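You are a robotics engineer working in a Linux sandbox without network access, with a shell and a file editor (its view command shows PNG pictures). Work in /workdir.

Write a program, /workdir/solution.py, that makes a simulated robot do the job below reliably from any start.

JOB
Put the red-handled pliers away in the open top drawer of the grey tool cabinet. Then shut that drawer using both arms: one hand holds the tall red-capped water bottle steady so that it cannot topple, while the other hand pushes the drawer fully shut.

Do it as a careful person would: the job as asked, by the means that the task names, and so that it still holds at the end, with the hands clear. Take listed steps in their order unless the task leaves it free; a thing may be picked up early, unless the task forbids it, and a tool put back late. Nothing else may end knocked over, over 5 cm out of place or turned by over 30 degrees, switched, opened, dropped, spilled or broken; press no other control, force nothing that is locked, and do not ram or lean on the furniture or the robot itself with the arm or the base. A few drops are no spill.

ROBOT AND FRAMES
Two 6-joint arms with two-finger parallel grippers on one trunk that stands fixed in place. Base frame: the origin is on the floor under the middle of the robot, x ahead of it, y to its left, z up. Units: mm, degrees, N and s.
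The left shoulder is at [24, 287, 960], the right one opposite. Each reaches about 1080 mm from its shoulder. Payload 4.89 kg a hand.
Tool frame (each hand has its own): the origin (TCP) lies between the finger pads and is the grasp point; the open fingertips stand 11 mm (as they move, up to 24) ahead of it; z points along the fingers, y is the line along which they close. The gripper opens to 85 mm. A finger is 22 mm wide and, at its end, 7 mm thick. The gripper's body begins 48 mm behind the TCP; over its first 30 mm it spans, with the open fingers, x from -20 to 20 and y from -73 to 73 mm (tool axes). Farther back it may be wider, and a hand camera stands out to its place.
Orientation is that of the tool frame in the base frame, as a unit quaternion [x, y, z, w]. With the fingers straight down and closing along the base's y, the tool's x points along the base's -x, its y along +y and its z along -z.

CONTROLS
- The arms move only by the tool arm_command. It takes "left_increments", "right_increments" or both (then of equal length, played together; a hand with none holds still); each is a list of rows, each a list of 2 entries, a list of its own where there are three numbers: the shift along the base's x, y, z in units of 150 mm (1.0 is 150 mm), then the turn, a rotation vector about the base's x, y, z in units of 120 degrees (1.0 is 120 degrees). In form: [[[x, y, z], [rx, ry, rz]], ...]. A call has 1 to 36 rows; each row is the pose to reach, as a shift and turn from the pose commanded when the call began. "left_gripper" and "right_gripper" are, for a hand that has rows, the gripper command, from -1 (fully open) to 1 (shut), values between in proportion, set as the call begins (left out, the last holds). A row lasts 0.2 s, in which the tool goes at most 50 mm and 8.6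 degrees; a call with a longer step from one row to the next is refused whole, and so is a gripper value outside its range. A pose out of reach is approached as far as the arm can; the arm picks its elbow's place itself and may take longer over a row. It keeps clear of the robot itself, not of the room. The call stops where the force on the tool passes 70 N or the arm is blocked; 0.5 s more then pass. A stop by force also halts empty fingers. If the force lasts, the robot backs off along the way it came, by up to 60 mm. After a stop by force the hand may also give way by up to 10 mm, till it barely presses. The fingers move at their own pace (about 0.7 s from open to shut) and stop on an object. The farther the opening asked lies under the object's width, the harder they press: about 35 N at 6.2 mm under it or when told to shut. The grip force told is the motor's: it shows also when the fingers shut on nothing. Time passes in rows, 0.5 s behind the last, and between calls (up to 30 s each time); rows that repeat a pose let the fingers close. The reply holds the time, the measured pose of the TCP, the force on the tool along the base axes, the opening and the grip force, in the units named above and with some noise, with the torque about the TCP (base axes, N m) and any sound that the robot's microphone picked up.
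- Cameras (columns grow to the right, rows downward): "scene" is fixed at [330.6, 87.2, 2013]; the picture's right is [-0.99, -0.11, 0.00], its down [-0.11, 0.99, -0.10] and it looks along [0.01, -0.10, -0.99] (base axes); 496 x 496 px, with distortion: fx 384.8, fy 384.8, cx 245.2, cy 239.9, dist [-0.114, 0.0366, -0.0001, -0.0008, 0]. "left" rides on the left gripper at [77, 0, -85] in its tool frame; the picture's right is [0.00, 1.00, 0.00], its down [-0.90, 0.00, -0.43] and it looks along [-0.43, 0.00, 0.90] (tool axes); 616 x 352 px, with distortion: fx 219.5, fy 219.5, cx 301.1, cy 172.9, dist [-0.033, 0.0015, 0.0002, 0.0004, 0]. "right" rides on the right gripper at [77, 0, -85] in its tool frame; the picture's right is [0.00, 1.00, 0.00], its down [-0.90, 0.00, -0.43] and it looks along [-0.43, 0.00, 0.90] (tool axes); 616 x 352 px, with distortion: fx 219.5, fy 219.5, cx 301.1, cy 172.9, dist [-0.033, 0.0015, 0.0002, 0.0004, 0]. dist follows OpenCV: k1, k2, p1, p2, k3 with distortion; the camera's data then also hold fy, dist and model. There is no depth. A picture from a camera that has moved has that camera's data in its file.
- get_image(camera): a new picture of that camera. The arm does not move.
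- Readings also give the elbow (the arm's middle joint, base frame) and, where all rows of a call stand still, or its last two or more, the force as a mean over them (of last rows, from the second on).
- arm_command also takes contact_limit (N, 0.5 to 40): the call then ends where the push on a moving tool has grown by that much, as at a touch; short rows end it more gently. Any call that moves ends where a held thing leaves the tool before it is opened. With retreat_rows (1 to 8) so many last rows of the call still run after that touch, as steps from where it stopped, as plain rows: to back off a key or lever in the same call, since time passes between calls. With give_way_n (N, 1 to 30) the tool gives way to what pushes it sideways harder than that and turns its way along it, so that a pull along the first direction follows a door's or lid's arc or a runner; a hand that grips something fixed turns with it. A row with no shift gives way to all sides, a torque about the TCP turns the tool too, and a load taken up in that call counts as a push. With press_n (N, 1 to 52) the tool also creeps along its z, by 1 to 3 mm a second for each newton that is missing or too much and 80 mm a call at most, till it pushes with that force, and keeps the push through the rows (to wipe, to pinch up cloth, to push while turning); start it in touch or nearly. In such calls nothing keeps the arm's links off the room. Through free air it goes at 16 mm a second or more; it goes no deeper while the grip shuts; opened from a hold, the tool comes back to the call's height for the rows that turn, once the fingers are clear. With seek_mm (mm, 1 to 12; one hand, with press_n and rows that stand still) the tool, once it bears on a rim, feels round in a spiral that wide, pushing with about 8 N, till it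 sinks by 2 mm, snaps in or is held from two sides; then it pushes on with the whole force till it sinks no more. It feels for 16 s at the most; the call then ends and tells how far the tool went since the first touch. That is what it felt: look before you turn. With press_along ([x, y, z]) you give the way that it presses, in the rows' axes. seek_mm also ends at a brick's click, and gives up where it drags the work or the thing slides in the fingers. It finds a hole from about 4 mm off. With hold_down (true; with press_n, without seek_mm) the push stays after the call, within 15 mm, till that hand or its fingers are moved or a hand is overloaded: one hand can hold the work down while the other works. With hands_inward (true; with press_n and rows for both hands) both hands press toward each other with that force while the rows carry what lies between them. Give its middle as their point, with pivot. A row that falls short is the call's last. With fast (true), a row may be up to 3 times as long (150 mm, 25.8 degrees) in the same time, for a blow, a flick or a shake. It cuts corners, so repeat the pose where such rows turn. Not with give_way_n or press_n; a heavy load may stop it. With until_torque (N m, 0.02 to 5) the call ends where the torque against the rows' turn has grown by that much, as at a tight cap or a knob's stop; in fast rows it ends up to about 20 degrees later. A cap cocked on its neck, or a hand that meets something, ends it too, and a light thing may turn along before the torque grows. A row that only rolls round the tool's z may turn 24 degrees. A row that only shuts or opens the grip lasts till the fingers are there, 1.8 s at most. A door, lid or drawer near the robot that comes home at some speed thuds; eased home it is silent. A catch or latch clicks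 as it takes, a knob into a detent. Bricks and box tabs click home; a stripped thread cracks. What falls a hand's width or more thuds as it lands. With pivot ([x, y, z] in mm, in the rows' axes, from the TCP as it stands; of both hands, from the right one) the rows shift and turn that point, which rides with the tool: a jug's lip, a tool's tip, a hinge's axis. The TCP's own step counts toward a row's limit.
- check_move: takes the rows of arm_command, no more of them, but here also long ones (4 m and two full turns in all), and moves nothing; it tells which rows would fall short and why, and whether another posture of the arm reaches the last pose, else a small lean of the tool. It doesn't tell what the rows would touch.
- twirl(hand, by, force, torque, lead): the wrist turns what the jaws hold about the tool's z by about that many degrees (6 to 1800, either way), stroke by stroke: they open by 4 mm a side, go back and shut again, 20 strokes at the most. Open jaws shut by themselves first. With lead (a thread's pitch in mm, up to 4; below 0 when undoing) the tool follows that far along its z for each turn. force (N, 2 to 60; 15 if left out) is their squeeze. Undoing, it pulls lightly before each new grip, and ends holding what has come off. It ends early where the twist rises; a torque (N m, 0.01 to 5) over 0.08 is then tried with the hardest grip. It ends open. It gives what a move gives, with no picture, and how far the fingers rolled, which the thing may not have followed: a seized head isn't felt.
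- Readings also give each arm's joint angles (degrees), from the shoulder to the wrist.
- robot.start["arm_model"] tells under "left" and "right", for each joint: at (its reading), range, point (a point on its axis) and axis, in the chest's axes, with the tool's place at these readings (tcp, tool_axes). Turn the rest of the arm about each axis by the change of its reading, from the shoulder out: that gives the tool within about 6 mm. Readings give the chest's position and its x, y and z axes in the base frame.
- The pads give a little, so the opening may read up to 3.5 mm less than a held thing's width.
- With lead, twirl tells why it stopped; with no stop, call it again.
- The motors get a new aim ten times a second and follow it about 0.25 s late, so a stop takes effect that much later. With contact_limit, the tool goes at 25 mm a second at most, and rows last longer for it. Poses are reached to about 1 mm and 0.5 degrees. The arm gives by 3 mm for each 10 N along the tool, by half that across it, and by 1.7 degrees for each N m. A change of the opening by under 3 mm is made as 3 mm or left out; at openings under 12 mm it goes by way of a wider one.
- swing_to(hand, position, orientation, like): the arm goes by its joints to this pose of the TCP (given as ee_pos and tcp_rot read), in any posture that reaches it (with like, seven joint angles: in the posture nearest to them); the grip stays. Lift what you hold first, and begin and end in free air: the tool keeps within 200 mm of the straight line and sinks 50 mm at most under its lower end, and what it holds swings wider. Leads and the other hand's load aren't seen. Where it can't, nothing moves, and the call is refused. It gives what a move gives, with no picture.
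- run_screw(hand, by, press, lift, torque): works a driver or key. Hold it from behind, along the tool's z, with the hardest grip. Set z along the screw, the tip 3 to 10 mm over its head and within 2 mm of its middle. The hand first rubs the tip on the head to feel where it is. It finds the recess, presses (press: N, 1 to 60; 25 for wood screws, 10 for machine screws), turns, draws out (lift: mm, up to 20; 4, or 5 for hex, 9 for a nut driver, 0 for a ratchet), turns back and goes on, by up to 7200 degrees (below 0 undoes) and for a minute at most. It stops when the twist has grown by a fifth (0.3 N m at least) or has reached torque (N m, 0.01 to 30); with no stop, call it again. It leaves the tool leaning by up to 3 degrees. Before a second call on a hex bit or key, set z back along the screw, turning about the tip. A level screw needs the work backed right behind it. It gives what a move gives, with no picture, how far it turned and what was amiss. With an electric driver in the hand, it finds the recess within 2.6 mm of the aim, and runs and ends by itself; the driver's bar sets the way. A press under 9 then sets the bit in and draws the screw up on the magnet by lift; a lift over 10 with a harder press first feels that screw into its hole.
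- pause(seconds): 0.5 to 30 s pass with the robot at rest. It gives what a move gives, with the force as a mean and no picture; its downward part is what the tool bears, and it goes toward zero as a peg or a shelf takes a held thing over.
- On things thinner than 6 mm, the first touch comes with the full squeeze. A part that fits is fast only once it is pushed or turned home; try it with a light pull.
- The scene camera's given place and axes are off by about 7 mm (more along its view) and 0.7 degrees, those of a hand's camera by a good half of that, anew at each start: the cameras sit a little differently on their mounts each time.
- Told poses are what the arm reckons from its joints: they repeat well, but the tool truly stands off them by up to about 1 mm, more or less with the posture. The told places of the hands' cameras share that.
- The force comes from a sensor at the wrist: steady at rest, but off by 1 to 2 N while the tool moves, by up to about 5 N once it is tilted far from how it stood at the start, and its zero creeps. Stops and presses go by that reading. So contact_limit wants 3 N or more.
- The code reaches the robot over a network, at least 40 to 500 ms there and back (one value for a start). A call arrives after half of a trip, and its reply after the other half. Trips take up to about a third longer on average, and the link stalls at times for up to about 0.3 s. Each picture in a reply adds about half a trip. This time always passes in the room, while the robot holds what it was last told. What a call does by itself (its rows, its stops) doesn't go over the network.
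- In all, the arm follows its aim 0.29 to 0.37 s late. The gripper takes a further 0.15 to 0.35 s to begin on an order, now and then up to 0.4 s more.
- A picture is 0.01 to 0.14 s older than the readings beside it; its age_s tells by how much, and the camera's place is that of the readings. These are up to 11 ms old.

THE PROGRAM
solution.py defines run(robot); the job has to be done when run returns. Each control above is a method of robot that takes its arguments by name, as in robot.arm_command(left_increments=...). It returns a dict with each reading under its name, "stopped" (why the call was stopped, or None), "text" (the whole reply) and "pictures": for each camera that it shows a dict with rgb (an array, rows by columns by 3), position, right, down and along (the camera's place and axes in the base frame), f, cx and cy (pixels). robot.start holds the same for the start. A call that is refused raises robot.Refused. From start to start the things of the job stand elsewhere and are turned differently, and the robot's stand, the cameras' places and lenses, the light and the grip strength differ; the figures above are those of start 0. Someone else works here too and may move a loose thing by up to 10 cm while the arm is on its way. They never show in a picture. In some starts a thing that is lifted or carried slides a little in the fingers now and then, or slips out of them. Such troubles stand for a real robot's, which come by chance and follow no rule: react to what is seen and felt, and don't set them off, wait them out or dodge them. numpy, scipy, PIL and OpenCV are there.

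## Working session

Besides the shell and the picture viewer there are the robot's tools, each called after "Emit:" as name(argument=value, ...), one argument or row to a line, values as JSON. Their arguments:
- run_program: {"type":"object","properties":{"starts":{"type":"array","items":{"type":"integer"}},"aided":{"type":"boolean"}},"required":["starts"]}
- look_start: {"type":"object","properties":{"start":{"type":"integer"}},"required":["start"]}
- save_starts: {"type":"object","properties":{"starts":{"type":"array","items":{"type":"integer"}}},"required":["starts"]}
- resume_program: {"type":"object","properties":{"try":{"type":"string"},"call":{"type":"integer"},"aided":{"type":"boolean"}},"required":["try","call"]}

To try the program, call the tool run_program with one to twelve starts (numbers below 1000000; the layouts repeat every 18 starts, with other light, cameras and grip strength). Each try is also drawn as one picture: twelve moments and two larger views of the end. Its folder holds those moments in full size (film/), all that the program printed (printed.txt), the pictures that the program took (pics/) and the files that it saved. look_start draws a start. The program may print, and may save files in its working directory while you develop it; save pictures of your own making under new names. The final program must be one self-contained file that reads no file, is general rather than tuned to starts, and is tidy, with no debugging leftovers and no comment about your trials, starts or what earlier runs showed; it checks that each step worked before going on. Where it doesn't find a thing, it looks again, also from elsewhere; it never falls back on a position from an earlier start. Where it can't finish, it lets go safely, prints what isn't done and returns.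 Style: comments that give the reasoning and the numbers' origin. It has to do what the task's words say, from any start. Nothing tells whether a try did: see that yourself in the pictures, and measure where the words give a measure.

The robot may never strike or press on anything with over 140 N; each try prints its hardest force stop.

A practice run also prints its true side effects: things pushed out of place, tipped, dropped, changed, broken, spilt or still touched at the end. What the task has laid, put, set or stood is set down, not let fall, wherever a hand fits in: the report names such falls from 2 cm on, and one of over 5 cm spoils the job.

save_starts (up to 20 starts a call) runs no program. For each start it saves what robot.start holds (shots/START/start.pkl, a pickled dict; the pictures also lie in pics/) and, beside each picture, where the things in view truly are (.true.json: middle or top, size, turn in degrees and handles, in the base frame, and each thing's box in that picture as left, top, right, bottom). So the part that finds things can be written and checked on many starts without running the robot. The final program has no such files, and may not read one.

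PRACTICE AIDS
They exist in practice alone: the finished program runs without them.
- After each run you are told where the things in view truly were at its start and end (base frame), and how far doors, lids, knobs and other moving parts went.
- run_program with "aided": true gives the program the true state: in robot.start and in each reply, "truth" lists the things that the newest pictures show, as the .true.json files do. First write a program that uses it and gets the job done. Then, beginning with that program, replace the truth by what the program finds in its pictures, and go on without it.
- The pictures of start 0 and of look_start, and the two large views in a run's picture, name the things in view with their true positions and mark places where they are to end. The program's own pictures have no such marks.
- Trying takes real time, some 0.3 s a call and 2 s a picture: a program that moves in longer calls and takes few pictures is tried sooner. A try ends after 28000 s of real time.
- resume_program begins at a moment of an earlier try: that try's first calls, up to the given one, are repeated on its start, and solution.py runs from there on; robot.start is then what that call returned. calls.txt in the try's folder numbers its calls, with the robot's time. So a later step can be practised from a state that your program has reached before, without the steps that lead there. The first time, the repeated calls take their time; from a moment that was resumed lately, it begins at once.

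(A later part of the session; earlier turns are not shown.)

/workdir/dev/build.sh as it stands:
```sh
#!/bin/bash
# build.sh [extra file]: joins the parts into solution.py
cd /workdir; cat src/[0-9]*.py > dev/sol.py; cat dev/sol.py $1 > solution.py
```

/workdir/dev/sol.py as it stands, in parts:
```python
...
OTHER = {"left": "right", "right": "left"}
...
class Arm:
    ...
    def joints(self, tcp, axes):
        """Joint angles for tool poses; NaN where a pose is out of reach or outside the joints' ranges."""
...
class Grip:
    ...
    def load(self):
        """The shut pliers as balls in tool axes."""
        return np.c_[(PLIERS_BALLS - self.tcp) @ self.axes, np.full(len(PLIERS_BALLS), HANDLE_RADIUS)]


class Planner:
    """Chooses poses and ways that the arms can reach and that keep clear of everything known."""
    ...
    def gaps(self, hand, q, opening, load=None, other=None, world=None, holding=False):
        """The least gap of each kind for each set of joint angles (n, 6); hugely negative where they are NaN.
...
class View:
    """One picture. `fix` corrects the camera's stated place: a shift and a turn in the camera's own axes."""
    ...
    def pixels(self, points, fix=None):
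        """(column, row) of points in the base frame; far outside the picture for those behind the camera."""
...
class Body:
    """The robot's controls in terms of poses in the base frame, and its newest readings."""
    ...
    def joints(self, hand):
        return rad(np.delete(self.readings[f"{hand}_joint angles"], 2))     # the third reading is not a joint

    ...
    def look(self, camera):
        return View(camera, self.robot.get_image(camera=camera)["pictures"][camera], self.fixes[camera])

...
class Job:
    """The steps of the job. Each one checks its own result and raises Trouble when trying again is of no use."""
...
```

Emit:
run_program(
  starts=[2025,2026,2027,2028,2029,2030,2031,2032,2033],
  aided=false,
)

```text
start 2025: the program ran to its end; ended at 234 s after 91 calls; force stops 0; side effects: none; picture: runs/023_start2025/film.png
truly, at the start (base frame, mm): pliers middle [712.0, -143.0, 968.0], turned 98.0 degrees; top tool cabinet drawer inside top [619.0, -54.0, 852.0], turned -135.0 degrees; deionized water bottle middle [780.0, -443.0, 1081.0], turned 53.0 degrees; top tool cabinet drawer middle [556.0, 10.0, 872.0], slid to 250.0 (shut 0.0, open 375.0); lid middle [780.0, -443.0, 1195.0], turned 52.0 degrees
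truly, at the end (base frame, mm): deionized water bottle middle [780.0, -444.0, 1081.0], turned 52.0 degrees; top tool cabinet drawer middle [733.0, -167.0, 872.0], slid to -0.0 (shut 0.0, open 375.0)
truly, parts that move: top tool cabinet drawer slides from 0 (shut) to 375 (open) mm: 250 at the start, 0 to 250 on the way, -0 at the end; second tool cabinet drawer slides from 0 (shut) to 375 (open) mm: 0 at the start, 0 to 0 on the way, 0 at the end; third tool cabinet drawer slides from 0 (shut) to 375 (open) mm: 0 at the start, 0 to 0 on the way, 0 at the end
The pliers slipped out of the fingers and fell; looking for them.
Done: the pliers are in the drawer, and it was shut while the bottle was held.

start 2026: the program ran to its end; ended at 142 s after 58 calls; force stops 0; side effects: none; picture: runs/023_start2026/film.png
truly, at the start (base frame, mm): pliers middle [910.0, 80.0, 968.0], turned 157.0 degrees; top tool cabinet drawer inside top [626.0, -100.0, 852.0], turned -90.0 degrees; deionized water bottle middle [791.0, -73.0, 1081.0], turned -171.0 degrees; top tool cabinet drawer middle [536.0, -100.0, 872.0], slid to 250.0 (shut 0.0, open 375.0); lid middle [791.0, -73.0, 1195.0], turned -172.0 degrees
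truly, at the end (base frame, mm): deionized water bottle middle [791.0, -73.0, 1081.0], turned -172.0 degrees; top tool cabinet drawer middle [786.0, -100.0, 872.0], slid to -0.0 (shut 0.0, open 375.0)
truly, parts that move: top tool cabinet drawer slides from 0 (shut) to 375 (open) mm: 250 at the start, 0 to 250 on the way, -0 at the end; second tool cabinet drawer slides from 0 (shut) to 375 (open) mm: 0 at the start, 0 to 0 on the way, 0 at the end; third tool cabinet drawer slides from 0 (shut) to 375 (open) mm: 0 at the start, 0 to 0 on the way, 0 at the end; fourth tool cabinet drawer slides from 0 (shut) to 375 (open) mm: 0 at the start, 0 to 0 on the way, 0 at the end
Done: the pliers are in the drawer, and it was shut while the bottle was held.

start 2027: the program ran to its end; ended at 124 s after 58 calls; force stops 0; side effects: none; picture: runs/023_start2027/film.png
truly, at the start (base frame, mm): pliers middle [587.0, 207.0, 968.0], turned -107.0 degrees; top tool cabinet drawer inside top [426.0, 0.0, 852.0], turned -90.0 degrees; deionized water bottle middle [750.0, -279.0, 1081.0], turned 42.0 degrees; top tool cabinet drawer middle [336.0, 0.0, 872.0], slid to 250.0 (shut 0.0, open 375.0); lid middle [750.0, -279.0, 1195.0], turned 42.0 degrees
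truly, at the end (base frame, mm): deionized water bottle middle [750.0, -280.0, 1081.0], turned 41.0 degrees; top tool cabinet drawer middle [586.0, 0.0, 872.0], slid to -0.0 (shut 0.0, open 375.0); lid middle [750.0, -280.0, 1195.0], turned 41.0 degrees
truly, parts that move: top tool cabinet drawer slides from 0 (shut) to 375 (open) mm: 250 at the start, 0 to 250 on the way, -0 at the end
Done: the pliers are in the drawer, and it was shut while the bottle was held.

start 2028: the program ran to its end; ended at 163 s after 81 calls; force stops 0; side effects: none; picture: runs/023_start2028/film.png
truly, at the start (base frame, mm): pliers middle [851.0, 139.0, 968.0], turned 96.0 degrees; top tool cabinet drawer inside top [626.0, 100.0, 852.0], turned -90.0 degrees; deionized water bottle middle [762.0, -119.0, 1081.0], turned 146.0 degrees; top tool cabinet drawer middle [536.0, 100.0, 872.0], slid to 250.0 (shut 0.0, open 375.0); lid middle [762.0, -119.0, 1195.0], turned 146.0 degrees
truly, at the end (base frame, mm): deionized water bottle middle [762.0, -119.0, 1081.0], turned 146.0 degrees; top tool cabinet drawer middle [786.0, 100.0, 872.0], slid to -0.0 (shut 0.0, open 375.0); lid middle [762.0, -119.0, 1195.0], turned 146.0 degrees
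truly, parts that move: top tool cabinet drawer slides from 0 (shut) to 375 (open) mm: 250 at the start, 0 to 250 on the way, -0 at the end; second tool cabinet drawer slides from 0 (shut) to 375 (open) mm: 0 at the start, 0 to 0 on the way, 0 at the end; third tool cabinet drawer slides from 0 (shut) to 375 (open) mm: 0 at the start, 0 to 0 on the way, 0 at the end; fourth tool cabinet drawer slides from 0 (shut) to 375 (open) mm: 0 at the start, 0 to 0 on the way, 0 at the end
The pliers slipped out of the fingers and fell; looking for them.
Done: the pliers are in the drawer, and it was shut while the bottle was held.

start 2029: the program ran to its end; ended at 204 s after 87 calls; force stops 0; side effects: none; picture: runs/023_start2029/film.png
truly, at the start (base frame, mm): pliers middle [880.0, -120.0, 968.0], turned -98.0 degrees; top tool cabinet drawer inside top [655.0, -19.0, 852.0], turned -135.0 degrees; deionized water bottle middle [580.0, -305.0, 1081.0], turned -132.0 degrees; top tool cabinet drawer middle [591.0, 45.0, 872.0], slid to 250.0 (shut 0.0, open 375.0); lid middle [580.0, -305.0, 1195.0], turned -132.0 degrees
truly, at the end (base frame, mm): deionized water bottle middle [581.0, -304.0, 1081.0], turned -132.0 degrees; top tool cabinet drawer middle [768.0, -132.0, 872.0], slid to -0.0 (shut 0.0, open 375.0); lid middle [581.0, -304.0, 1195.0], turned -132.0 degrees
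truly, parts that move: top tool cabinet drawer slides from 0 (shut) to 375 (open) mm: 250 at the start, 0 to 250.1 on the way, -0 at the end; second tool cabinet drawer slides from 0 (shut) to 375 (open) mm: 0 at the start, 0 to 0 on the way, 0 at the end; third tool cabinet drawer slides from 0 (shut) to 375 (open) mm: 0 at the start, 0 to 0 on the way, 0 at the end
The pliers slipped out of the fingers and fell; looking for them.
The pliers slipped out of the fingers and fell; looking for them.
Done: the pliers are in the drawer, and it was shut while the bottle was held.

start 2030: the program ran to its end; ended at 334 s after 161 calls; force stops 0; side effects: none; picture: runs/023_start2030/film.png
truly, at the start (base frame, mm): pliers middle [938.0, -58.0, 968.0], turned -6.0 degrees; top tool cabinet drawer inside top [655.0, -19.0, 852.0], turned -135.0 degrees; deionized water bottle middle [788.0, -306.0, 1081.0], turned 103.0 degrees; top tool cabinet drawer middle [591.0, 45.0, 872.0], slid to 250.0 (shut 0.0, open 375.0); lid middle [788.0, -306.0, 1195.0], turned 103.0 degrees
truly, at the end (base frame, mm): deionized water bottle middle [788.0, -307.0, 1081.0], turned 103.0 degrees; top tool cabinet drawer middle [768.0, -132.0, 872.0], slid to -0.0 (shut 0.0, open 375.0)
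truly, parts that move: top tool cabinet drawer slides from 0 (shut) to 375 (open) mm: 250 at the start, 0 to 250 on the way, -0 at the end; second tool cabinet drawer slides from 0 (shut) to 375 (open) mm: 0 at the start, 0 to 0 on the way, 0 at the end; third tool cabinet drawer slides from 0 (shut) to 375 (open) mm: 0 at the start, 0 to 0 on the way, 0 at the end; fourth tool cabinet drawer slides from 0 (shut) to 375 (open) mm: 0 at the start, 0 to 0 on the way, 0 at the end
The pliers slipped out of the fingers and fell; looking for them.
The pliers slipped out of the fingers and fell; looking for them.
The pliers slipped out of the fingers and fell; looking for them.
The pliers slipped out of the fingers and fell; looking for them.
Done: the pliers are in the drawer, and it was shut while the bottle was held.

start 2031: the program ran to its end; ended at 173 s after 85 calls; force stops 0; side effects: none; picture: runs/023_start2031/film.png
truly, at the start (base frame, mm): pliers middle [577.0, 188.0, 968.0], turned -14.0 degrees; top tool cabinet drawer inside top [584.0, 18.0, 852.0], turned -45.0 degrees; deionized water bottle middle [911.0, 114.0, 1081.0], turned 89.0 degrees; top tool cabinet drawer middle [521.0, -45.0, 872.0], slid to 250.0 (shut 0.0, open 375.0)
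truly, at the end (base frame, mm): deionized water bottle middle [912.0, 114.0, 1081.0], turned 89.0 degrees; top tool cabinet drawer middle [697.0, 132.0, 872.0], slid to -0.0 (shut 0.0, open 375.0)
truly, parts that move: top tool cabinet drawer slides from 0 (shut) to 375 (open) mm: 250 at the start, 0 to 250 on the way, -0 at the end; second tool cabinet drawer slides from 0 (shut) to 375 (open) mm: 0 at the start, 0 to 0 on the way, 0 at the end; third tool cabinet drawer slides from 0 (shut) to 375 (open) mm: 0 at the start, 0 to 0 on the way, 0 at the end
The pliers slipped out of the fingers and fell; looking for them.
The pliers slipped out of the fingers and fell; looking for them.
Done: the pliers are in the drawer, and it was shut while the bottle was held.

start 2032: the program ran to its end; ended at 145 s after 63 calls; force stops 0; side effects: none; picture: runs/023_start2032/film.png
truly, at the start (base frame, mm): pliers middle [799.0, -98.0, 968.0], turned 180.0 degrees; top tool cabinet drawer inside top [655.0, -19.0, 852.0], turned -135.0 degrees; deionized water bottle middle [776.0, -341.0, 1081.0], turned -36.0 degrees; top tool cabinet drawer middle [591.0, 45.0, 872.0], slid to 250.0 (shut 0.0, open 375.0); lid middle [776.0, -341.0, 1195.0], turned -36.0 degrees
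truly, at the end (base frame, mm): deionized water bottle middle [777.0, -341.0, 1081.0], turned -36.0 degrees; top tool cabinet drawer middle [768.0, -132.0, 872.0], slid to -0.0 (shut 0.0, open 375.0)
truly, parts that move: top tool cabinet drawer slides from 0 (shut) to 375 (open) mm: 250 at the start, 0 to 250 on the way, -0 at the end; second tool cabinet drawer slides from 0 (shut) to 375 (open) mm: 0 at the start, 0 to 0 on the way, 0 at the end; third tool cabinet drawer slides from 0 (shut) to 375 (open) mm: 0 at the start, 0 to 0 on the way, 0 at the end; fourth tool cabinet drawer slides from 0 (shut) to 375 (open) mm: 0 at the start, 0 to 0 on the way, 0 at the end
The pliers slipped out of the fingers and fell; looking for them.
Done: the pliers are in the drawer, and it was shut while the bottle was held.

start 2033: the program ran to its end; ended at 151 s after 58 calls; force stops 0; side effects: none; picture: runs/023_start2033/film.png
truly, at the start (base frame, mm): pliers middle [691.0, 88.0, 968.0], turned -93.0 degrees; top tool cabinet drawer inside top [426.0, -100.0, 852.0], turned -90.0 degrees; deionized water bottle middle [674.0, -158.0, 1081.0], turned -179.0 degrees; top tool cabinet drawer middle [336.0, -100.0, 872.0], slid to 250.0 (shut 0.0, open 375.0); lid middle [674.0, -158.0, 1195.0], turned -179.0 degrees; marker pen middle [750.0, 31.0, 969.0], turned 90.0 degrees
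truly, at the end (base frame, mm): deionized water bottle middle [674.0, -158.0, 1081.0], turned -179.0 degrees; top tool cabinet drawer middle [586.0, -100.0, 872.0], slid to -0.0 (shut 0.0, open 375.0); lid middle [674.0, -158.0, 1195.0], turned -179.0 degrees
truly, parts that move: top tool cabinet drawer slides from 0 (shut) to 375 (open) mm: 250 at the start, 0 to 250 on the way, -0 at the end; second tool cabinet drawer slides from 0 (shut) to 375 (open) mm: 0 at the start, 0 to 0 on the way, 0 at the end; third tool cabinet drawer slides from 0 (shut) to 375 (open) mm: 0 at the start, 0 to 0 on the way, 0 at the end; fourth tool cabinet drawer slides from 0 (shut) to 375 (open) mm: 0 at the start, 0 to 0 on the way, 0 at the end
Done: the pliers are in the drawer, and it was shut while the bottle was held.
```

Emit:
run_program(
  starts=[2034,2035,2036,2037,2038,2039,2040,2041,2042],
  aided=false,
)

```text
start 2034: the program ran to its end; ended at 165 s after 69 calls; force stops 0; side effects: none; picture: runs/024_start2034/film.png
truly, at the start (base frame, mm): pliers middle [594.0, 93.0, 968.0], turned 105.0 degrees; top tool cabinet drawer inside top [426.0, 0.0, 852.0], turned -90.0 degrees; deionized water bottle middle [685.0, -201.0, 1081.0], turned 121.0 degrees; top tool cabinet drawer middle [336.0, 0.0, 872.0], slid to 250.0 (shut 0.0, open 375.0); lid middle [685.0, -201.0, 1195.0], turned 121.0 degrees; marker pen middle [750.0, 57.0, 969.0], turned 90.0 degrees
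truly, at the end (base frame, mm): deionized water bottle middle [685.0, -201.0, 1081.0], turned 121.0 degrees; top tool cabinet drawer middle [586.0, 0.0, 872.0], slid to -0.0 (shut 0.0, open 375.0); lid middle [685.0, -201.0, 1195.0], turned 121.0 degrees
truly, parts that move: top tool cabinet drawer slides from 0 (shut) to 375 (open) mm: 250 at the start, 0 to 250 on the way, -0 at the end
Done: the pliers are in the drawer, and it was shut while the bottle was held.

start 2035: the program ran to its end; ended at 133 s after 58 calls; force stops 0; side effects: none; picture: runs/024_start2035/film.png
truly, at the start (base frame, mm): pliers middle [612.0, 295.0, 968.0], turned -29.0 degrees; top tool cabinet drawer inside top [476.0, 50.0, 852.0], turned -90.0 degrees; deionized water bottle middle [645.0, -245.0, 1081.0], turned 170.0 degrees; top tool cabinet drawer middle [386.0, 50.0, 872.0], slid to 250.0 (shut 0.0, open 375.0); lid middle [645.0, -245.0, 1195.0], turned 170.0 degrees
truly, at the end (base frame, mm): deionized water bottle middle [645.0, -245.0, 1081.0], turned 169.0 degrees; top tool cabinet drawer middle [636.0, 50.0, 872.0], slid to -0.0 (shut 0.0, open 375.0); lid middle [645.0, -245.0, 1195.0], turned 169.0 degrees
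truly, parts that move: top tool cabinet drawer slides from 0 (shut) to 375 (open) mm: 250 at the start, 0 to 250 on the way, -0 at the end; second tool cabinet drawer slides from 0 (shut) to 375 (open) mm: 0 at the start, 0 to 0 on the way, 0 at the end; third tool cabinet drawer slides from 0 (shut) to 375 (open) mm: 0 at the start, 0 to 0 on the way, 0 at the end; fourth tool cabinet drawer slides from 0 (shut) to 375 (open) mm: 0 at the start, 0 to 0 on the way, 0 at the end
Done: the pliers are in the drawer, and it was shut while the bottle was held.

start 2036: the program ran to its end; ended at 142 s after 58 calls; force stops 0; side effects: none; picture: runs/024_start2036/film.png
truly, at the start (base frame, mm): pliers middle [921.0, -36.0, 968.0], turned 48.0 degrees; top tool cabinet drawer inside top [619.0, 17.0, 852.0], turned -135.0 degrees; deionized water bottle middle [789.0, -225.0, 1081.0], turned 6.0 degrees; top tool cabinet drawer middle [556.0, 80.0, 872.0], slid to 250.0 (shut 0.0, open 375.0); lid middle [789.0, -225.0, 1195.0], turned 6.0 degrees
truly, at the end (base frame, mm): deionized water bottle middle [789.0, -225.0, 1081.0], turned 6.0 degrees; top tool cabinet drawer middle [733.0, -96.0, 872.0], slid to -0.0 (shut 0.0, open 375.0)
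truly, parts that move: top tool cabinet drawer slides from 0 (shut) to 375 (open) mm: 250 at the start, 0 to 250 on the way, -0 at the end; second tool cabinet drawer slides from 0 (shut) to 375 (open) mm: 0 at the start, 0 to 0 on the way, 0 at the end; third tool cabinet drawer slides from 0 (shut) to 375 (open) mm: 0 at the start, 0 to 0 on the way, 0 at the end; fourth tool cabinet drawer slides from 0 (shut) to 375 (open) mm: 0 at the start, 0 to 0 on the way, 0 at the end
Done: the pliers are in the drawer, and it was shut while the bottle was held.

start 2037: the program ran to its end; ended at 150 s after 69 calls; force stops 0; side effects: none; picture: runs/024_start2037/film.png
truly, at the start (base frame, mm): pliers middle [796.0, -234.0, 968.0], turned 61.0 degrees; top tool cabinet drawer inside top [619.0, 17.0, 852.0], turned -135.0 degrees; deionized water bottle middle [696.0, -351.0, 1081.0], turned 160.0 degrees; top tool cabinet drawer middle [556.0, 80.0, 872.0], slid to 250.0 (shut 0.0, open 375.0); lid middle [696.0, -351.0, 1195.0], turned 160.0 degrees
truly, at the end (base frame, mm): deionized water bottle middle [696.0, -351.0, 1081.0], turned 160.0 degrees; top tool cabinet drawer middle [733.0, -96.0, 872.0], slid to -0.0 (shut 0.0, open 375.0); lid middle [696.0, -351.0, 1195.0], turned 160.0 degrees
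truly, parts that move: top tool cabinet drawer slides from 0 (shut) to 375 (open) mm: 250 at the start, 0 to 250 on the way, -0 at the end; second tool cabinet drawer slides from 0 (shut) to 375 (open) mm: 0 at the start, 0 to 0 on the way, 0 at the end; third tool cabinet drawer slides from 0 (shut) to 375 (open) mm: 0 at the start, 0 to 0 on the way, 0 at the end
Done: the pliers are in the drawer, and it was shut while the bottle was held.

start 2038: the program ran to its end; ended at 124 s after 58 calls; force stops 0; side effects: none; picture: runs/024_start2038/film.png
truly, at the start (base frame, mm): pliers middle [858.0, 7.0, 968.0], turned -132.0 degrees; top tool cabinet drawer inside top [619.0, -54.0, 852.0], turned -135.0 degrees; deionized water bottle middle [809.0, -207.0, 1081.0], turned -59.0 degrees; top tool cabinet drawer middle [556.0, 10.0, 872.0], slid to 250.0 (shut 0.0, open 375.0); lid middle [809.0, -207.0, 1195.0], turned -59.0 degrees
truly, at the end (base frame, mm): deionized water bottle middle [810.0, -207.0, 1081.0], turned -59.0 degrees; top tool cabinet drawer middle [733.0, -167.0, 872.0], slid to -0.0 (shut 0.0, open 375.0)
truly, parts that move: top tool cabinet drawer slides from 0 (shut) to 375 (open) mm: 250 at the start, 0 to 250 on the way, -0 at the end; second tool cabinet drawer slides from 0 (shut) to 375 (open) mm: 0 at the start, 0 to 0 on the way, 0 at the end; third tool cabinet drawer slides from 0 (shut) to 375 (open) mm: 0 at the start, 0 to 0 on the way, 0 at the end; fourth tool cabinet drawer slides from 0 (shut) to 375 (open) mm: 0 at the start, 0 to 0 on the way, 0 at the end
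Done: the pliers are in the drawer, and it was shut while the bottle was held.

start 2039: the program ran to its end; ended at 136 s after 58 calls; force stops 0; side effects: none; picture: runs/024_start2039/film.png
truly, at the start (base frame, mm): pliers middle [931.0, -102.0, 968.0], turned -72.0 degrees; top tool cabinet drawer inside top [690.0, -54.0, 852.0], turned -135.0 degrees; deionized water bottle middle [716.0, -221.0, 1081.0], turned 16.0 degrees; top tool cabinet drawer middle [627.0, 10.0, 872.0], slid to 250.0 (shut 0.0, open 375.0); lid middle [716.0, -221.0, 1195.0], turned 16.0 degrees
truly, at the end (base frame, mm): deionized water bottle middle [717.0, -222.0, 1081.0], turned 16.0 degrees; top tool cabinet drawer middle [803.0, -167.0, 872.0], slid to -0.0 (shut 0.0, open 375.0); lid middle [717.0, -222.0, 1195.0], turned 16.0 degrees
truly, parts that move: top tool cabinet drawer slides from 0 (shut) to 375 (open) mm: 250 at the start, 0 to 250 on the way, -0 at the end; second tool cabinet drawer slides from 0 (shut) to 375 (open) mm: 0 at the start, 0 to 0 on the way, 0 at the end; third tool cabinet drawer slides from 0 (shut) to 375 (open) mm: 0 at the start, 0 to 0 on the way, 0 at the end; fourth tool cabinet drawer slides from 0 (shut) to 375 (open) mm: 0 at the start, 0 to 0 on the way, 0 at the end
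Done: the pliers are in the drawer, and it was shut while the bottle was held.

start 2040: the program ran to its end; ended at 137 s after 58 calls; force stops 0; side effects: none; picture: runs/024_start2040/film.png
truly, at the start (base frame, mm): pliers middle [792.0, -103.0, 968.0], turned -96.0 degrees; top tool cabinet drawer inside top [690.0, -54.0, 852.0], turned -135.0 degrees; deionized water bottle middle [681.0, -404.0, 1081.0], turned 103.0 degrees; top tool cabinet drawer middle [627.0, 10.0, 872.0], slid to 250.0 (shut 0.0, open 375.0); lid middle [681.0, -404.0, 1195.0], turned 103.0 degrees
truly, at the end (base frame, mm): deionized water bottle middle [681.0, -404.0, 1081.0], turned 103.0 degrees; top tool cabinet drawer middle [803.0, -167.0, 872.0], slid to -0.0 (shut 0.0, open 375.0); lid middle [681.0, -404.0, 1195.0], turned 103.0 degrees
truly, parts that move: top tool cabinet drawer slides from 0 (shut) to 375 (open) mm: 250 at the start, 0 to 250 on the way, -0 at the end; second tool cabinet drawer slides from 0 (shut) to 375 (open) mm: 0 at the start, 0 to 0 on the way, 0 at the end; third tool cabinet drawer slides from 0 (shut) to 375 (open) mm: 0 at the start, 0 to 0 on the way, 0 at the end
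Done: the pliers are in the drawer, and it was shut while the bottle was held.

start 2041: the program ran to its end; ended at 154 s after 58 calls; force stops 0; side effects: none; picture: runs/024_start2041/film.png
truly, at the start (base frame, mm): pliers middle [920.0, -39.0, 968.0], turned -158.0 degrees; top tool cabinet drawer inside top [690.0, -54.0, 852.0], turned -135.0 degrees; deionized water bottle middle [658.0, -277.0, 1081.0], turned -25.0 degrees; top tool cabinet drawer middle [627.0, 10.0, 872.0], slid to 250.0 (shut 0.0, open 375.0); lid middle [658.0, -277.0, 1195.0], turned -25.0 degrees
truly, at the end (base frame, mm): deionized water bottle middle [659.0, -277.0, 1081.0], turned -25.0 degrees; top tool cabinet drawer middle [803.0, -167.0, 872.0], slid to -0.0 (shut 0.0, open 375.0); lid middle [659.0, -277.0, 1195.0], turned -25.0 degrees
truly, parts that move: top tool cabinet drawer slides from 0 (shut) to 375 (open) mm: 250 at the start, 0 to 250 on the way, -0 at the end; second tool cabinet drawer slides from 0 (shut) to 375 (open) mm: 0 at the start, 0 to 0 on the way, 0 at the end; third tool cabinet drawer slides from 0 (shut) to 375 (open) mm: 0 at the start, 0 to 0 on the way, 0 at the end; fourth tool cabinet drawer slides from 0 (shut) to 375 (open) mm: 0 at the start, 0 to 0 on the way, 0 at the end
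Done: the pliers are in the drawer, and it was shut while the bottle was held.

start 2042: the program ran to its end; ended at 98 s after 42 calls; force stops 0; side effects: spirit tipped; spirit was pushed out of place; picture: runs/024_start2042/film.png
truly, at the start (base frame, mm): pliers middle [876.0, -230.0, 968.0], turned -83.0 degrees; top tool cabinet drawer inside top [619.0, 17.0, 852.0], turned -135.0 degrees; deionized water bottle middle [662.0, -200.0, 1081.0], turned 130.0 degrees; top tool cabinet drawer middle [556.0, 80.0, 872.0], slid to 250.0 (shut 0.0, open 375.0); lid middle [662.0, -200.0, 1195.0], turned 130.0 degrees
truly, at the end (base frame, mm): pliers middle [565.0, 129.0, 860.0], turned -133.0 degrees; top tool cabinet drawer inside top [619.0, 17.0, 852.0], turned -135.0 degrees; deionized water bottle middle [636.0, -47.0, 1005.0], turned -124.0 degrees; top tool cabinet drawer middle [556.0, 80.0, 872.0], slid to 250.0 (shut 0.0, open 375.0); lid middle [546.0, 23.0, 1013.0], turned -124.0 degrees
truly, parts that move: top tool cabinet drawer slides from 0 (shut) to 375 (open) mm: 250 at the start, 250 to 250 on the way, 250 at the end; second tool cabinet drawer slides from 0 (shut) to 375 (open) mm: 0 at the start, 0 to 0 on the way, 0 at the end; third tool cabinet drawer slides from 0 (shut) to 375 (open) mm: 0 at the start, 0 to 0 on the way, 0 at the end
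Not done: shutting the drawer, because the bottle was not found standing.
```

View /workdir/runs/024_start2042/film.png

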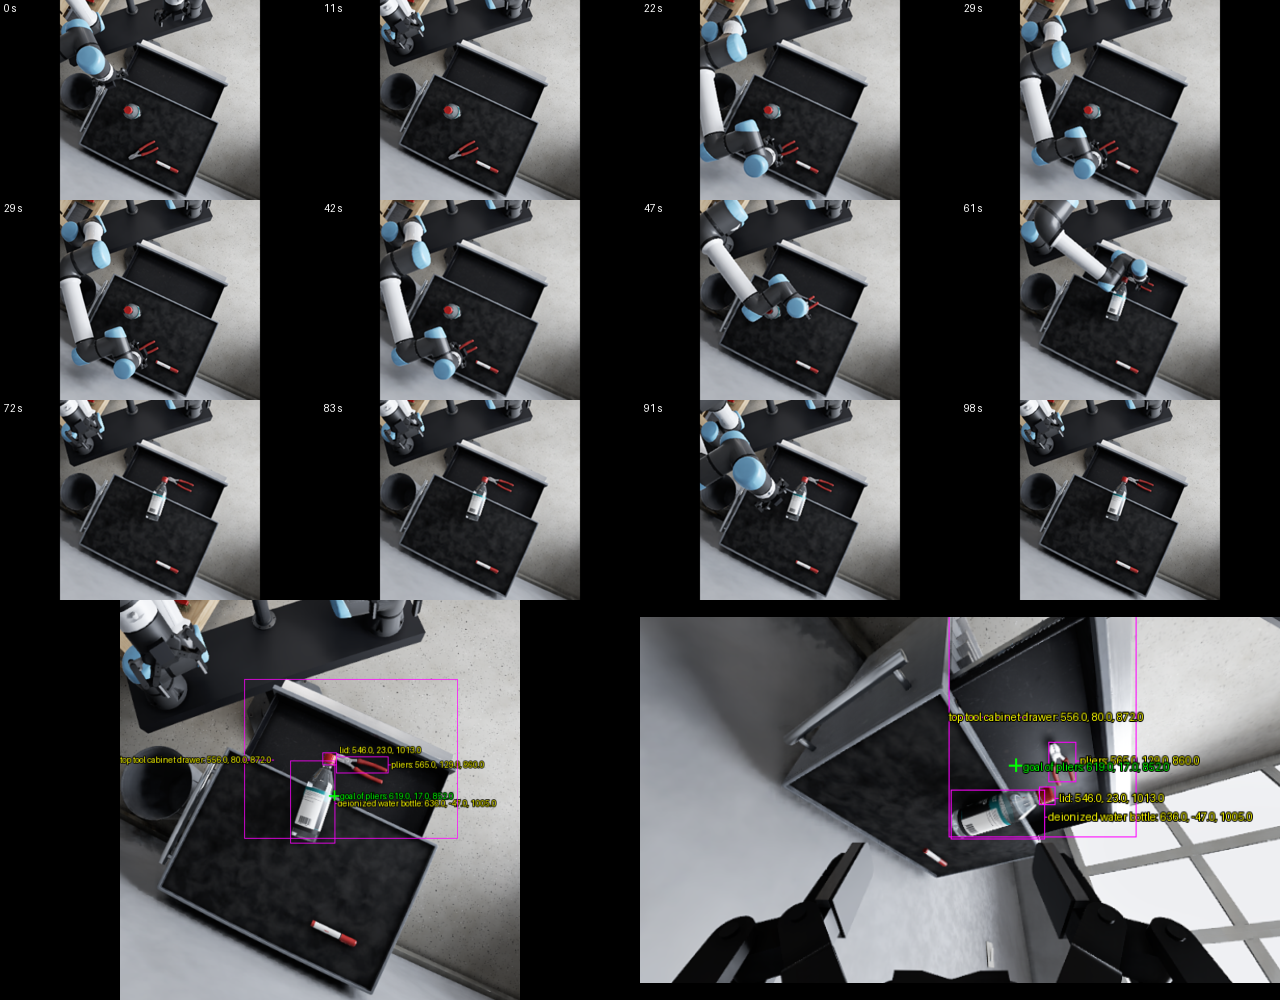

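```bash
cd /workdir && cat runs/024_start2042/calls.txt; ls runs/024_start2042 runs/024_start2042/pics runs/024_start2042/film; ls dev
```

```text
1 1.6 s arm_command
2 4.5 s arm_command
3 7.8 s arm_command
4 11.1 s arm_command
5 11.3 s get_image
6 11.7 s get_image
7 12.0 s get_image
8 22.2 s arm_command
9 22.4 s get_image
10 22.8 s get_image
11 28.7 s arm_command
12 28.9 s get_image
13 29.3 s get_image
14 34.1 s arm_command
15 36.7 s arm_command
16 37.8 s arm_command
17 38.0 s get_image
18 41.9 s arm_command
19 47.2 s arm_command
20 52.2 s arm_command
21 55.7 s arm_command
22 58.5 s arm_command
23 60.2 s arm_command
24 61.4 s arm_command
25 65.1 s arm_command
26 65.3 s get_image
27 72.0 s arm_command
28 73.5 s arm_command
29 74.7 s arm_command
30 74.9 s get_image
31 75.2 s get_image
32 75.6 s get_image
33 79.6 s arm_command
34 79.8 s get_image
35 83.5 s arm_command
36 86.3 s arm_command
37 86.6 s get_image
38 90.6 s arm_command
39 90.8 s get_image
40 94.5 s arm_command
41 94.7 s get_image
42 98.3 s arm_command
runs/024_start2042:
calls.txt
film
film.png
pics
printed.txt
solution.py

runs/024_start2042/film:
00_0s.png
01_11s.png
02_22s.png
03_29s.png
04_29s.png
05_42s.png
06_47s.png
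07_61s.png
08_72s.png
09_83s.png
10_91s.png
11_98s.png

runs/024_start2042/pics:
000_left.json
000_left.png
000_right.json
000_right.png
000_scene.json
000_scene.png
006_scene.json
006_scene.png
007_left.json
007_left.png
008_right.json
008_right.png
011_scene.json
011_scene.png
012_right.json
012_right.png
015_scene.json
015_scene.png
016_right.json
016_right.png
021_right.json
021_right.png
034_right.json
034_right.png
039_scene.json
039_scene.png
040_left.json
040_left.png
041_right.json
041_right.png
043_left.json
043_left.png
047_right.json
047_right.png
050_right.json
050_right.png
052_right.json
052_right.png
build.sh
collect.py
common.py
ed.py
exp.py
exp2.py
exp3.py
fits.pkl
kin0.py
ov.py
sol.py
t1.py
t2.py
t3.py
tcams.py
tdrawer.py
thold.py
tmark.py
tov.py
tpl.py
tplan.py
tsee.py
tstance.py
tstance2.py
tstress.py
tthings.py
twrong.py
unused.py
v1.py
v2.py
v3.py
```

```bash
cd /workdir && python3 - <<'E'
from PIL import Image
d='runs/024_start2042/'
ims=[Image.open(d+'film/'+n).convert('RGB') for n in ('05_42s.png','06_47s.png','07_61s.png')]
print([i.size for i in ims])
W=Image.new('RGB',(1500,700))
for k,i in enumerate(ims):
    W.paste(i.crop((0,60,330,496)).resize((500,660),Image.LANCZOS),(500*k,0))
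W.save('/tmp/f2042.png')
E
cat dev/common.py; cat dev/exp.py | head -60; cat runs/024_start2042/pics/011_scene.json; cat runs/024_start2042/pics/021_right.json
```

```text
[(640, 400), (640, 400), (640, 400)]
import json,pickle,numpy as np,cv2
def load(i):
    s=pickle.load(open(f'/workdir/shots/{i}/start.pkl','rb'))
    T={}
    for c in ['scene','left','right']:
        for t in json.load(open(f'/workdir/shots/{i}/pics/000_{c}.true.json'))['things']: T[t['name']]=t
    return s,T
def cabframe(T):
    d=T['top tool cabinet drawer inside']; a=np.radians(d['yaw']+90)
    u=np.array([np.cos(a),np.sin(a),0]); v=np.array([-np.sin(a),np.cos(a),0])
    C=np.array([*d['top'][:2],0])+T['top tool cabinet drawer']['now']*u
    return C,u,v,a
def proj(p,P):
    P=np.asarray(P,float)-np.asarray(p['position'])
    z=P@np.asarray(p['along']); x=P@np.asarray(p['right'])/z; y=P@np.asarray(p['down'])/z
    k1,k2,p1,p2,k3=p['dist']; r=x*x+y*y; s=1+k1*r+k2*r*r+k3*r**3
    xd=x*s+2*p1*x*y+p2*(r+2*x*x); yd=y*s+p1*(r+2*y*y)+2*p2*x*y
    return np.stack([p['f']*xd+p['cx'],p['fy']*yd+p['cy']],-1)
def rect(p,C,u,v,z,ur,vr,res=1.0):
    U,V=np.meshgrid(np.arange(ur[1],ur[0],-res),np.arange(vr[1],vr[0],-res),indexing='ij')
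    P=C+U[...,None]*u+V[...,None]*v+np.array([0,0,z])
    m=proj(p,P).astype(np.float32)
    return cv2.remap(p['rgb'],m[...,0],m[...,1],cv2.INTER_CUBIC)
def loadpic(path):
    p=json.load(open(path+'.json')); p={k:(np.array(v) if isinstance(v,list) else v) for k,v in p.items()}
    p['rgb']=cv2.imread(path+'.png')[...,::-1].copy(); return p


_run=run
def run(robot):
    DROPS=[-222,-250,-285,-999]
    k=int(abs(robot.start['left_ee_pos'][0]*10))%4
    of=Body.follow; state={'n':0}; jobs=[]
    oi=Job.__init__
    def init(self,r): oi(self,r); jobs.append(self)
    Job.__init__=init
    def follow(self,hand,tcps,axes,pace,**o):
        if len(tcps)==25 and state['n']==0:
            state['n']=1; u=jobs[0].world.cabinet.to_local(tcps)[:,0]
            m=max(2,int(np.sum(u>DROPS[k])))
            s=of(self,hand,tcps[:m],axes[:m],pace,**o)
            if s: return s
            self.grip(hand,70); self.grip(hand,0); return 'forced drop'
        return of(self,hand,tcps,axes,pace,**o)
    Body.follow=follow
    Job.shut_drawer=lambda self:None
    _run(robot)
{"position": [745.8, -85.3, 1982.2], "right": [0.3435, 0.9391, 0.0], "down": [0.9297, -0.34, -0.1418], "along": [-0.1332, 0.0487, -0.9899], "f": 434.6, "cx": 245.2, "cy": 239.9, "fy": 434.5, "dist": [-0.114, 0.0366, -0.0001, -0.0008, 0], "model": "radial", "age_s": 0.109}{"position": [896.4, -316.2, 1056.9], "right": [-0.9891, -0.1473, -0.0047], "down": [-0.1254, 0.8248, 0.5514], "along": [-0.0773, 0.5459, -0.8343], "f": 219.5, "cx": 301.1, "cy": 172.9, "fy": 219.5, "dist": [-0.033, 0.0015, 0.0002, 0.0004, 0], "model": "radial", "age_s": 0.103}
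```

View /tmp/f2042.png

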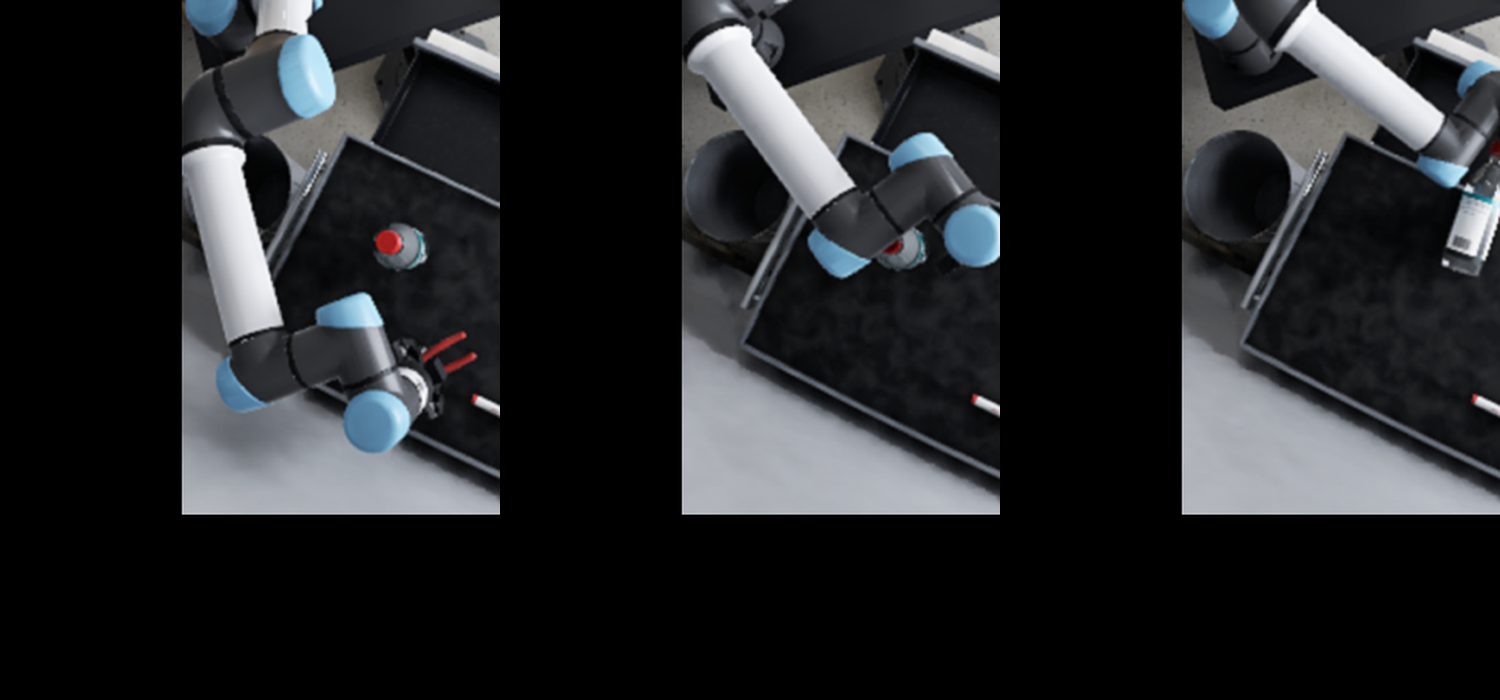

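```bash
cd /workdir && cat > dev/exp4.py <<'E'


_run=run
def run(robot):
    import pickle
    of=Body.follow; jobs=[]; state={'n':0}
    oi=Job.__init__
    def init(self,r): oi(self,r); jobs.append(self)
    Job.__init__=init
    oc=Planner.carry
    last={}
    def carry(self,grip,tcp,axes):
        r=oc(self,grip,tcp,axes); last['grip']=grip; last['r']=r; return r
    Planner.carry=carry
    def follow(self,hand,tcps,axes,pace,**o):
        if len(tcps)==25 and state['n']==0:
            state['n']=1; job=jobs[0]; g=last['grip']
            print('world',job.world,'grip',g)
            q=self.arms[hand].joints(tcps,axes)
            G=job.planner.gaps(hand,q,g.width,load=g.load())
            log=[]
            for i in range(25): print(i,np.round(tcps[i]),np.round(np.degrees(q[i])),np.round(G[i]))
            print('end',last['r'][2])
            marks=[0,8,10,12,13,14,15,16,17,18,20,24]
            for a,b in zip(marks,marks[1:]):
                s=of(self,hand,tcps[a:b+1],axes[a:b+1],pace,**o)
                r=self.readings
                print('at',b,s,r[hand+'_ee_pos'],r[hand+'_contact_force'],r[hand+'_moment'],r[hand+'_joint angles'])
                v=self.look('scene'); w=self.look(OTHER[hand]); 
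                log.append((b,self.joints(hand),v.picture,v.fix.copy(),w.picture,w.fix.copy()))
            pickle.dump(dict(log=log,tcps=tcps,axes=axes,hand=hand,world=dict(c=(job.world.cabinet.x,job.world.cabinet.y,job.world.cabinet.yaw),b=(job.world.bottle.x,job.world.bottle.y),d=job.world.drawer),start={k:v for k,v in robot.start.items() if k!='pictures'},width=g.width),open('log.pkl','wb'))
            return s
        return of(self,hand,tcps,axes,pace,**o)
    Body.follow=follow
    Job.shut_drawer=lambda self:None
    _run(robot)
E
dev/build.sh dev/exp4.py
```

```text
(no output)
```

Emit:
run_program(
  starts=[2042],
  aided=false,
)

```text
start 2042: the program ran to its end; ended at 89 s after 57 calls; force stops 0; side effects: spirit tipped; spirit was pushed out of place; picture: runs/025_start2042/film.png
truly, at the start (base frame, mm): pliers middle [876.0, -230.0, 968.0], turned -83.0 degrees; top tool cabinet drawer inside top [619.0, 17.0, 852.0], turned -135.0 degrees; deionized water bottle middle [662.0, -200.0, 1081.0], turned 130.0 degrees; top tool cabinet drawer middle [556.0, 80.0, 872.0], slid to 250.0 (shut 0.0, open 375.0); lid middle [662.0, -200.0, 1195.0], turned 130.0 degrees
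truly, at the end (base frame, mm): pliers middle [580.0, 115.0, 860.0], turned -133.0 degrees; top tool cabinet drawer inside top [619.0, 17.0, 852.0], turned -135.0 degrees; deionized water bottle middle [493.0, -252.0, 998.0], turned -114.0 degrees; top tool cabinet drawer middle [556.0, 80.0, 872.0], slid to 250.0 (shut 0.0, open 375.0); lid middle [389.0, -205.0, 998.0], turned -114.0 degrees
truly, parts that move: top tool cabinet drawer slides from 0 (shut) to 375 (open) mm: 250 at the start, 250 to 250 on the way, 250 at the end; second tool cabinet drawer slides from 0 (shut) to 375 (open) mm: 0 at the start, 0 to 0 on the way, 0 at the end; third tool cabinet drawer slides from 0 (shut) to 375 (open) mm: 0 at the start, 0 to 0 on the way, 0 at the end
 91.  82. -98.] [ 45.  55.  19. 164.  95.]
12 [ 741.  -72. 1028.] [ 14.  37.  57.  93.  82. -96.] [ 45.  42.  15. 184.  95.]
13 [ 722.  -60. 1028.] [ 16.  35.  60.  95.  82. -93.] [ 45.  35.  13. 206.  95.]
14 [ 703.  -48. 1028.] [ 17.  33.  63.  97.  82. -90.] [ 45.  35.  13. 228.  95.]
15 [ 685.  -35. 1028.] [ 18.  32.  66.  98.  82. -86.] [ 45.  35.  16. 252.  95.]
16 [ 667.  -22. 1028.] [ 20.  30.  69. 100.  82. -81.] [ 45.  35.  19. 275.  95.]
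17 [ 650.   -9. 1028.] [ 21.  29.  71. 102.  82. -76.] [ 45.  35.  22. 300.  95.]
18 [ 635.    5. 1028.] [ 23.  28.  73. 103.  83. -69.] [ 45.  35.  26. 321.  95.]
19 [ 621.   20. 1028.] [ 25.  27.  74. 105.  83. -62.] [ 45.  35.  31. 338.  95.]
20 [ 609.   36. 1028.] [ 27.  27.  75. 106.  83. -55.] [ 45.  35.  39. 354.  95.]
21 [ 600.   52. 1028.] [ 28.  27.  75. 107.  84. -46.] [ 51.  42.  48. 369.  95.]
22 [ 593.   70. 1028.] [ 30.  28.  74. 108.  85. -36.] [ 67.  61.  58. 383.  95.]
23 [ 588.   89. 1028.] [ 32.  29.  73. 108.  86. -26.] [ 83.  78.  70. 397.  93.]
24 [ 587.  109. 1028.] [ 34.  30.  70. 108.  88. -15.] [ 95.  90.  84. 410.  92.]
end [586.81693255 108.52972919 875.35550181]
at 8 None [811.7, -119.4, 1028.9] [-0.3, -0.2, -2.4] [0.03, -0.03, 0.0] [9.8, 45.9, 0.0, 42.0, 86.7, 82.0, -101.2]
at 10 None [777.8, -96.0, 1027.9] [-0.3, -0.2, -1.7] [0.02, -0.04, 0.0] [12.2, 42.0, 0.0, 48.8, 89.2, 82.5, -99.3]
at 12 None [740.4, -72.2, 1028.5] [-0.2, -0.3, -1.9] [0.02, -0.02, -0.01] [14.4, 37.6, 0.0, 56.4, 92.8, 82.0, -95.7]
at 13 None [722.5, -60.3, 1028.1] [0.4, 0.0, -2.5] [0.0, 0.06, 0.03] [15.7, 35.5, 0.0, 59.9, 95.0, 82.3, -92.7]
at 14 None [703.0, -47.7, 1028.0] [-0.5, -0.5, -1.9] [0.04, -0.06, 0.0] [17.0, 33.4, 0.0, 63.5, 97.1, 82.0, -89.7]
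at 15 None [684.7, -35.2, 1028.8] [-0.4, -0.4, -2.4] [0.04, -0.04, 0.0] [18.4, 31.8, 0.0, 66.1, 98.4, 82.0, -85.5]
at 16 None [666.3, -22.2, 1029.5] [0.1, -0.2, -2.2] [0.03, 0.03, 0.01] [19.9, 30.1, 0.0, 68.9, 100.3, 82.1, -80.9]
at 17 None [650.6, -8.4, 1029.5] [0.0, -0.2, -2.2] [0.01, 0.0, 0.02] [21.5, 29.0, 0.0, 70.7, 101.7, 82.2, -75.6]
at 18 None [635.2, 4.6, 1029.6] [-0.6, -0.2, -2.1] [0.01, -0.09, -0.01] [22.9, 27.9, 0.0, 72.6, 103.2, 82.2, -69.6]
at 20 None [608.4, 36.4, 1027.5] [-0.5, -0.6, -2.2] [0.08, -0.07, -0.01] [26.7, 27.0, 0.0, 74.7, 106.3, 83.5, -54.5]
at 24 None [587.5, 107.7, 1024.6] [-0.4, -0.4, -2.1] [0.03, -0.05, 0.02] [33.8, 30.9, 0.0, 69.8, 107.6, 87.4, -14.8]
Done: the pliers are in the drawer, and it was shut while the bottle was held.
```

```bash
cd /workdir && dev/build.sh; head -16 runs/025_start2042/printed.txt; ls runs/025_start2042; python3 - <<'E'
import pickle,numpy as np,cv2,sys
sys.path.insert(0,'dev')
import sol as S
L=pickle.load(open('runs/025_start2042/log.pkl','rb'))
tiles=[]
for b,q,p,f,p2,f2 in L['log'][:8]:
    v=S.View('scene',p,f); c=v.pixels(np.array([662,-170,1195.]))
    x,y=np.round(c).astype(int); im=np.array(p['rgb'])[y-70:y+70,x-65:x+75]
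    im=cv2.resize(im,(392,392),interpolation=cv2.INTER_CUBIC); cv2.putText(im,str(b),(5,25),0,0.9,(255,255,0),2); tiles.append(im)
cv2.imwrite('/tmp/a.png',np.vstack([np.hstack(tiles[:4]),np.hstack(tiles[4:])])[...,::-1])
tiles=[]
for b,q,p,f,p2,f2 in L['log'][:8]:
    v=S.View('left',p2,f2); c=v.pixels(np.array([680,-160,1170.]))
    x,y=np.round(c).astype(int); full=np.pad(np.array(p2['rgb']),((100,100),(100,100),(0,0))); im=full[y+30:y+170,x+30:x+170]
    im=cv2.resize(im,(392,392),interpolation=cv2.INTER_CUBIC); cv2.putText(im,str(b),(5,25),0,0.9,(255,255,0),2); tiles.append(im)
cv2.imwrite('/tmp/b.png',np.vstack([np.hstack(tiles[:4]),np.hstack(tiles[4:])])[...,::-1])
E
```

```text
world World(cabinet=Place(x=np.float64(802.5152978165253), y=np.float64(-165.03092095297788), yaw=np.float64(-0.7879620641736312)), drawer=np.float64(250.12022183639257), bottle=Place(x=np.float64(660.1098292237838), y=np.float64(-200.1777247360303), yaw=0.0), marker=Place(x=np.float64(1007.666237849865), y=np.float64(-130.20145349455913), yaw=np.float64(0.7479276775813787))) grip Grip(hand='right', tcp=array([-4.70277513e+01, -1.19066131e-16,  2.33555018e+01]), axes=array([[ 9.90268069e-01, -1.22464680e-16, -1.39173101e-01],
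       [-1.21272862e-16, -1.00000000e+00,  1.70437893e-17],
       [-1.39173101e-01,  0.00000000e+00, -9.90268069e-01]]), opening=85.0, width=np.float64(51.89932324198358), along=np.float64(-48.0), skew=np.float64(0.0))
0 [ 873. -233. 1028.] [  1.  51.  32.  82.  82. -98.] [45. 39. 75. 75. 95.]
1 [ 875. -216. 1028.] [  3.  53.  29.  81.  82. -99.] [45. 45. 71. 69. 95.]
2 [ 874. -200. 1028.] [  4.  54.  27.  80.  82. -99.] [45. 53. 67. 65. 95.]
3 [ 869. -185. 1028.] [   5.   54.   27.   79.   82. -100.] [45. 63. 61. 65. 95.]
4 [ 862. -171. 1028.] [   6.   54.   28.   80.   82. -101.] [45. 74. 55. 70. 95.]
5 [ 853. -158. 1028.] [   7.   52.   30.   81.   82. -101.] [45. 86. 48. 80. 95.]
6 [ 841. -145. 1028.] [   8.   51.   33.   82.   82. -102.] [45. 86. 41. 94. 95.]
7 [ 827. -132. 1028.] [   9.   49.   37.   84.   82. -102.] [ 45.  86.  34. 104.  95.]
8 [ 812. -120. 1028.] [  10.   46.   41.   86.   82. -101.] [ 45.  86.  29. 116.  95.]
9 [ 795. -108. 1028.] [  11.   44.   45.   88.   82. -100.] [ 45.  86.  27. 129.  95.]
10 [ 778.  -96. 1028.] [ 12.  42.  49.  90.  82. -99.] [ 45.  72.  26. 145.  95.]
11 [ 760.  -84. 1028.] [ 13.  40.  53.  91.  82. -98.] [ 45.  55.  19. 164.  95.]
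12 [ 741.  -72. 1028.] [ 14.  37.  57.  93.  82. -96.] [ 45.  42.  15. 184.  95.]
calls.txt
film
film.png
log.pkl
pics
printed.txt
solution.py
```

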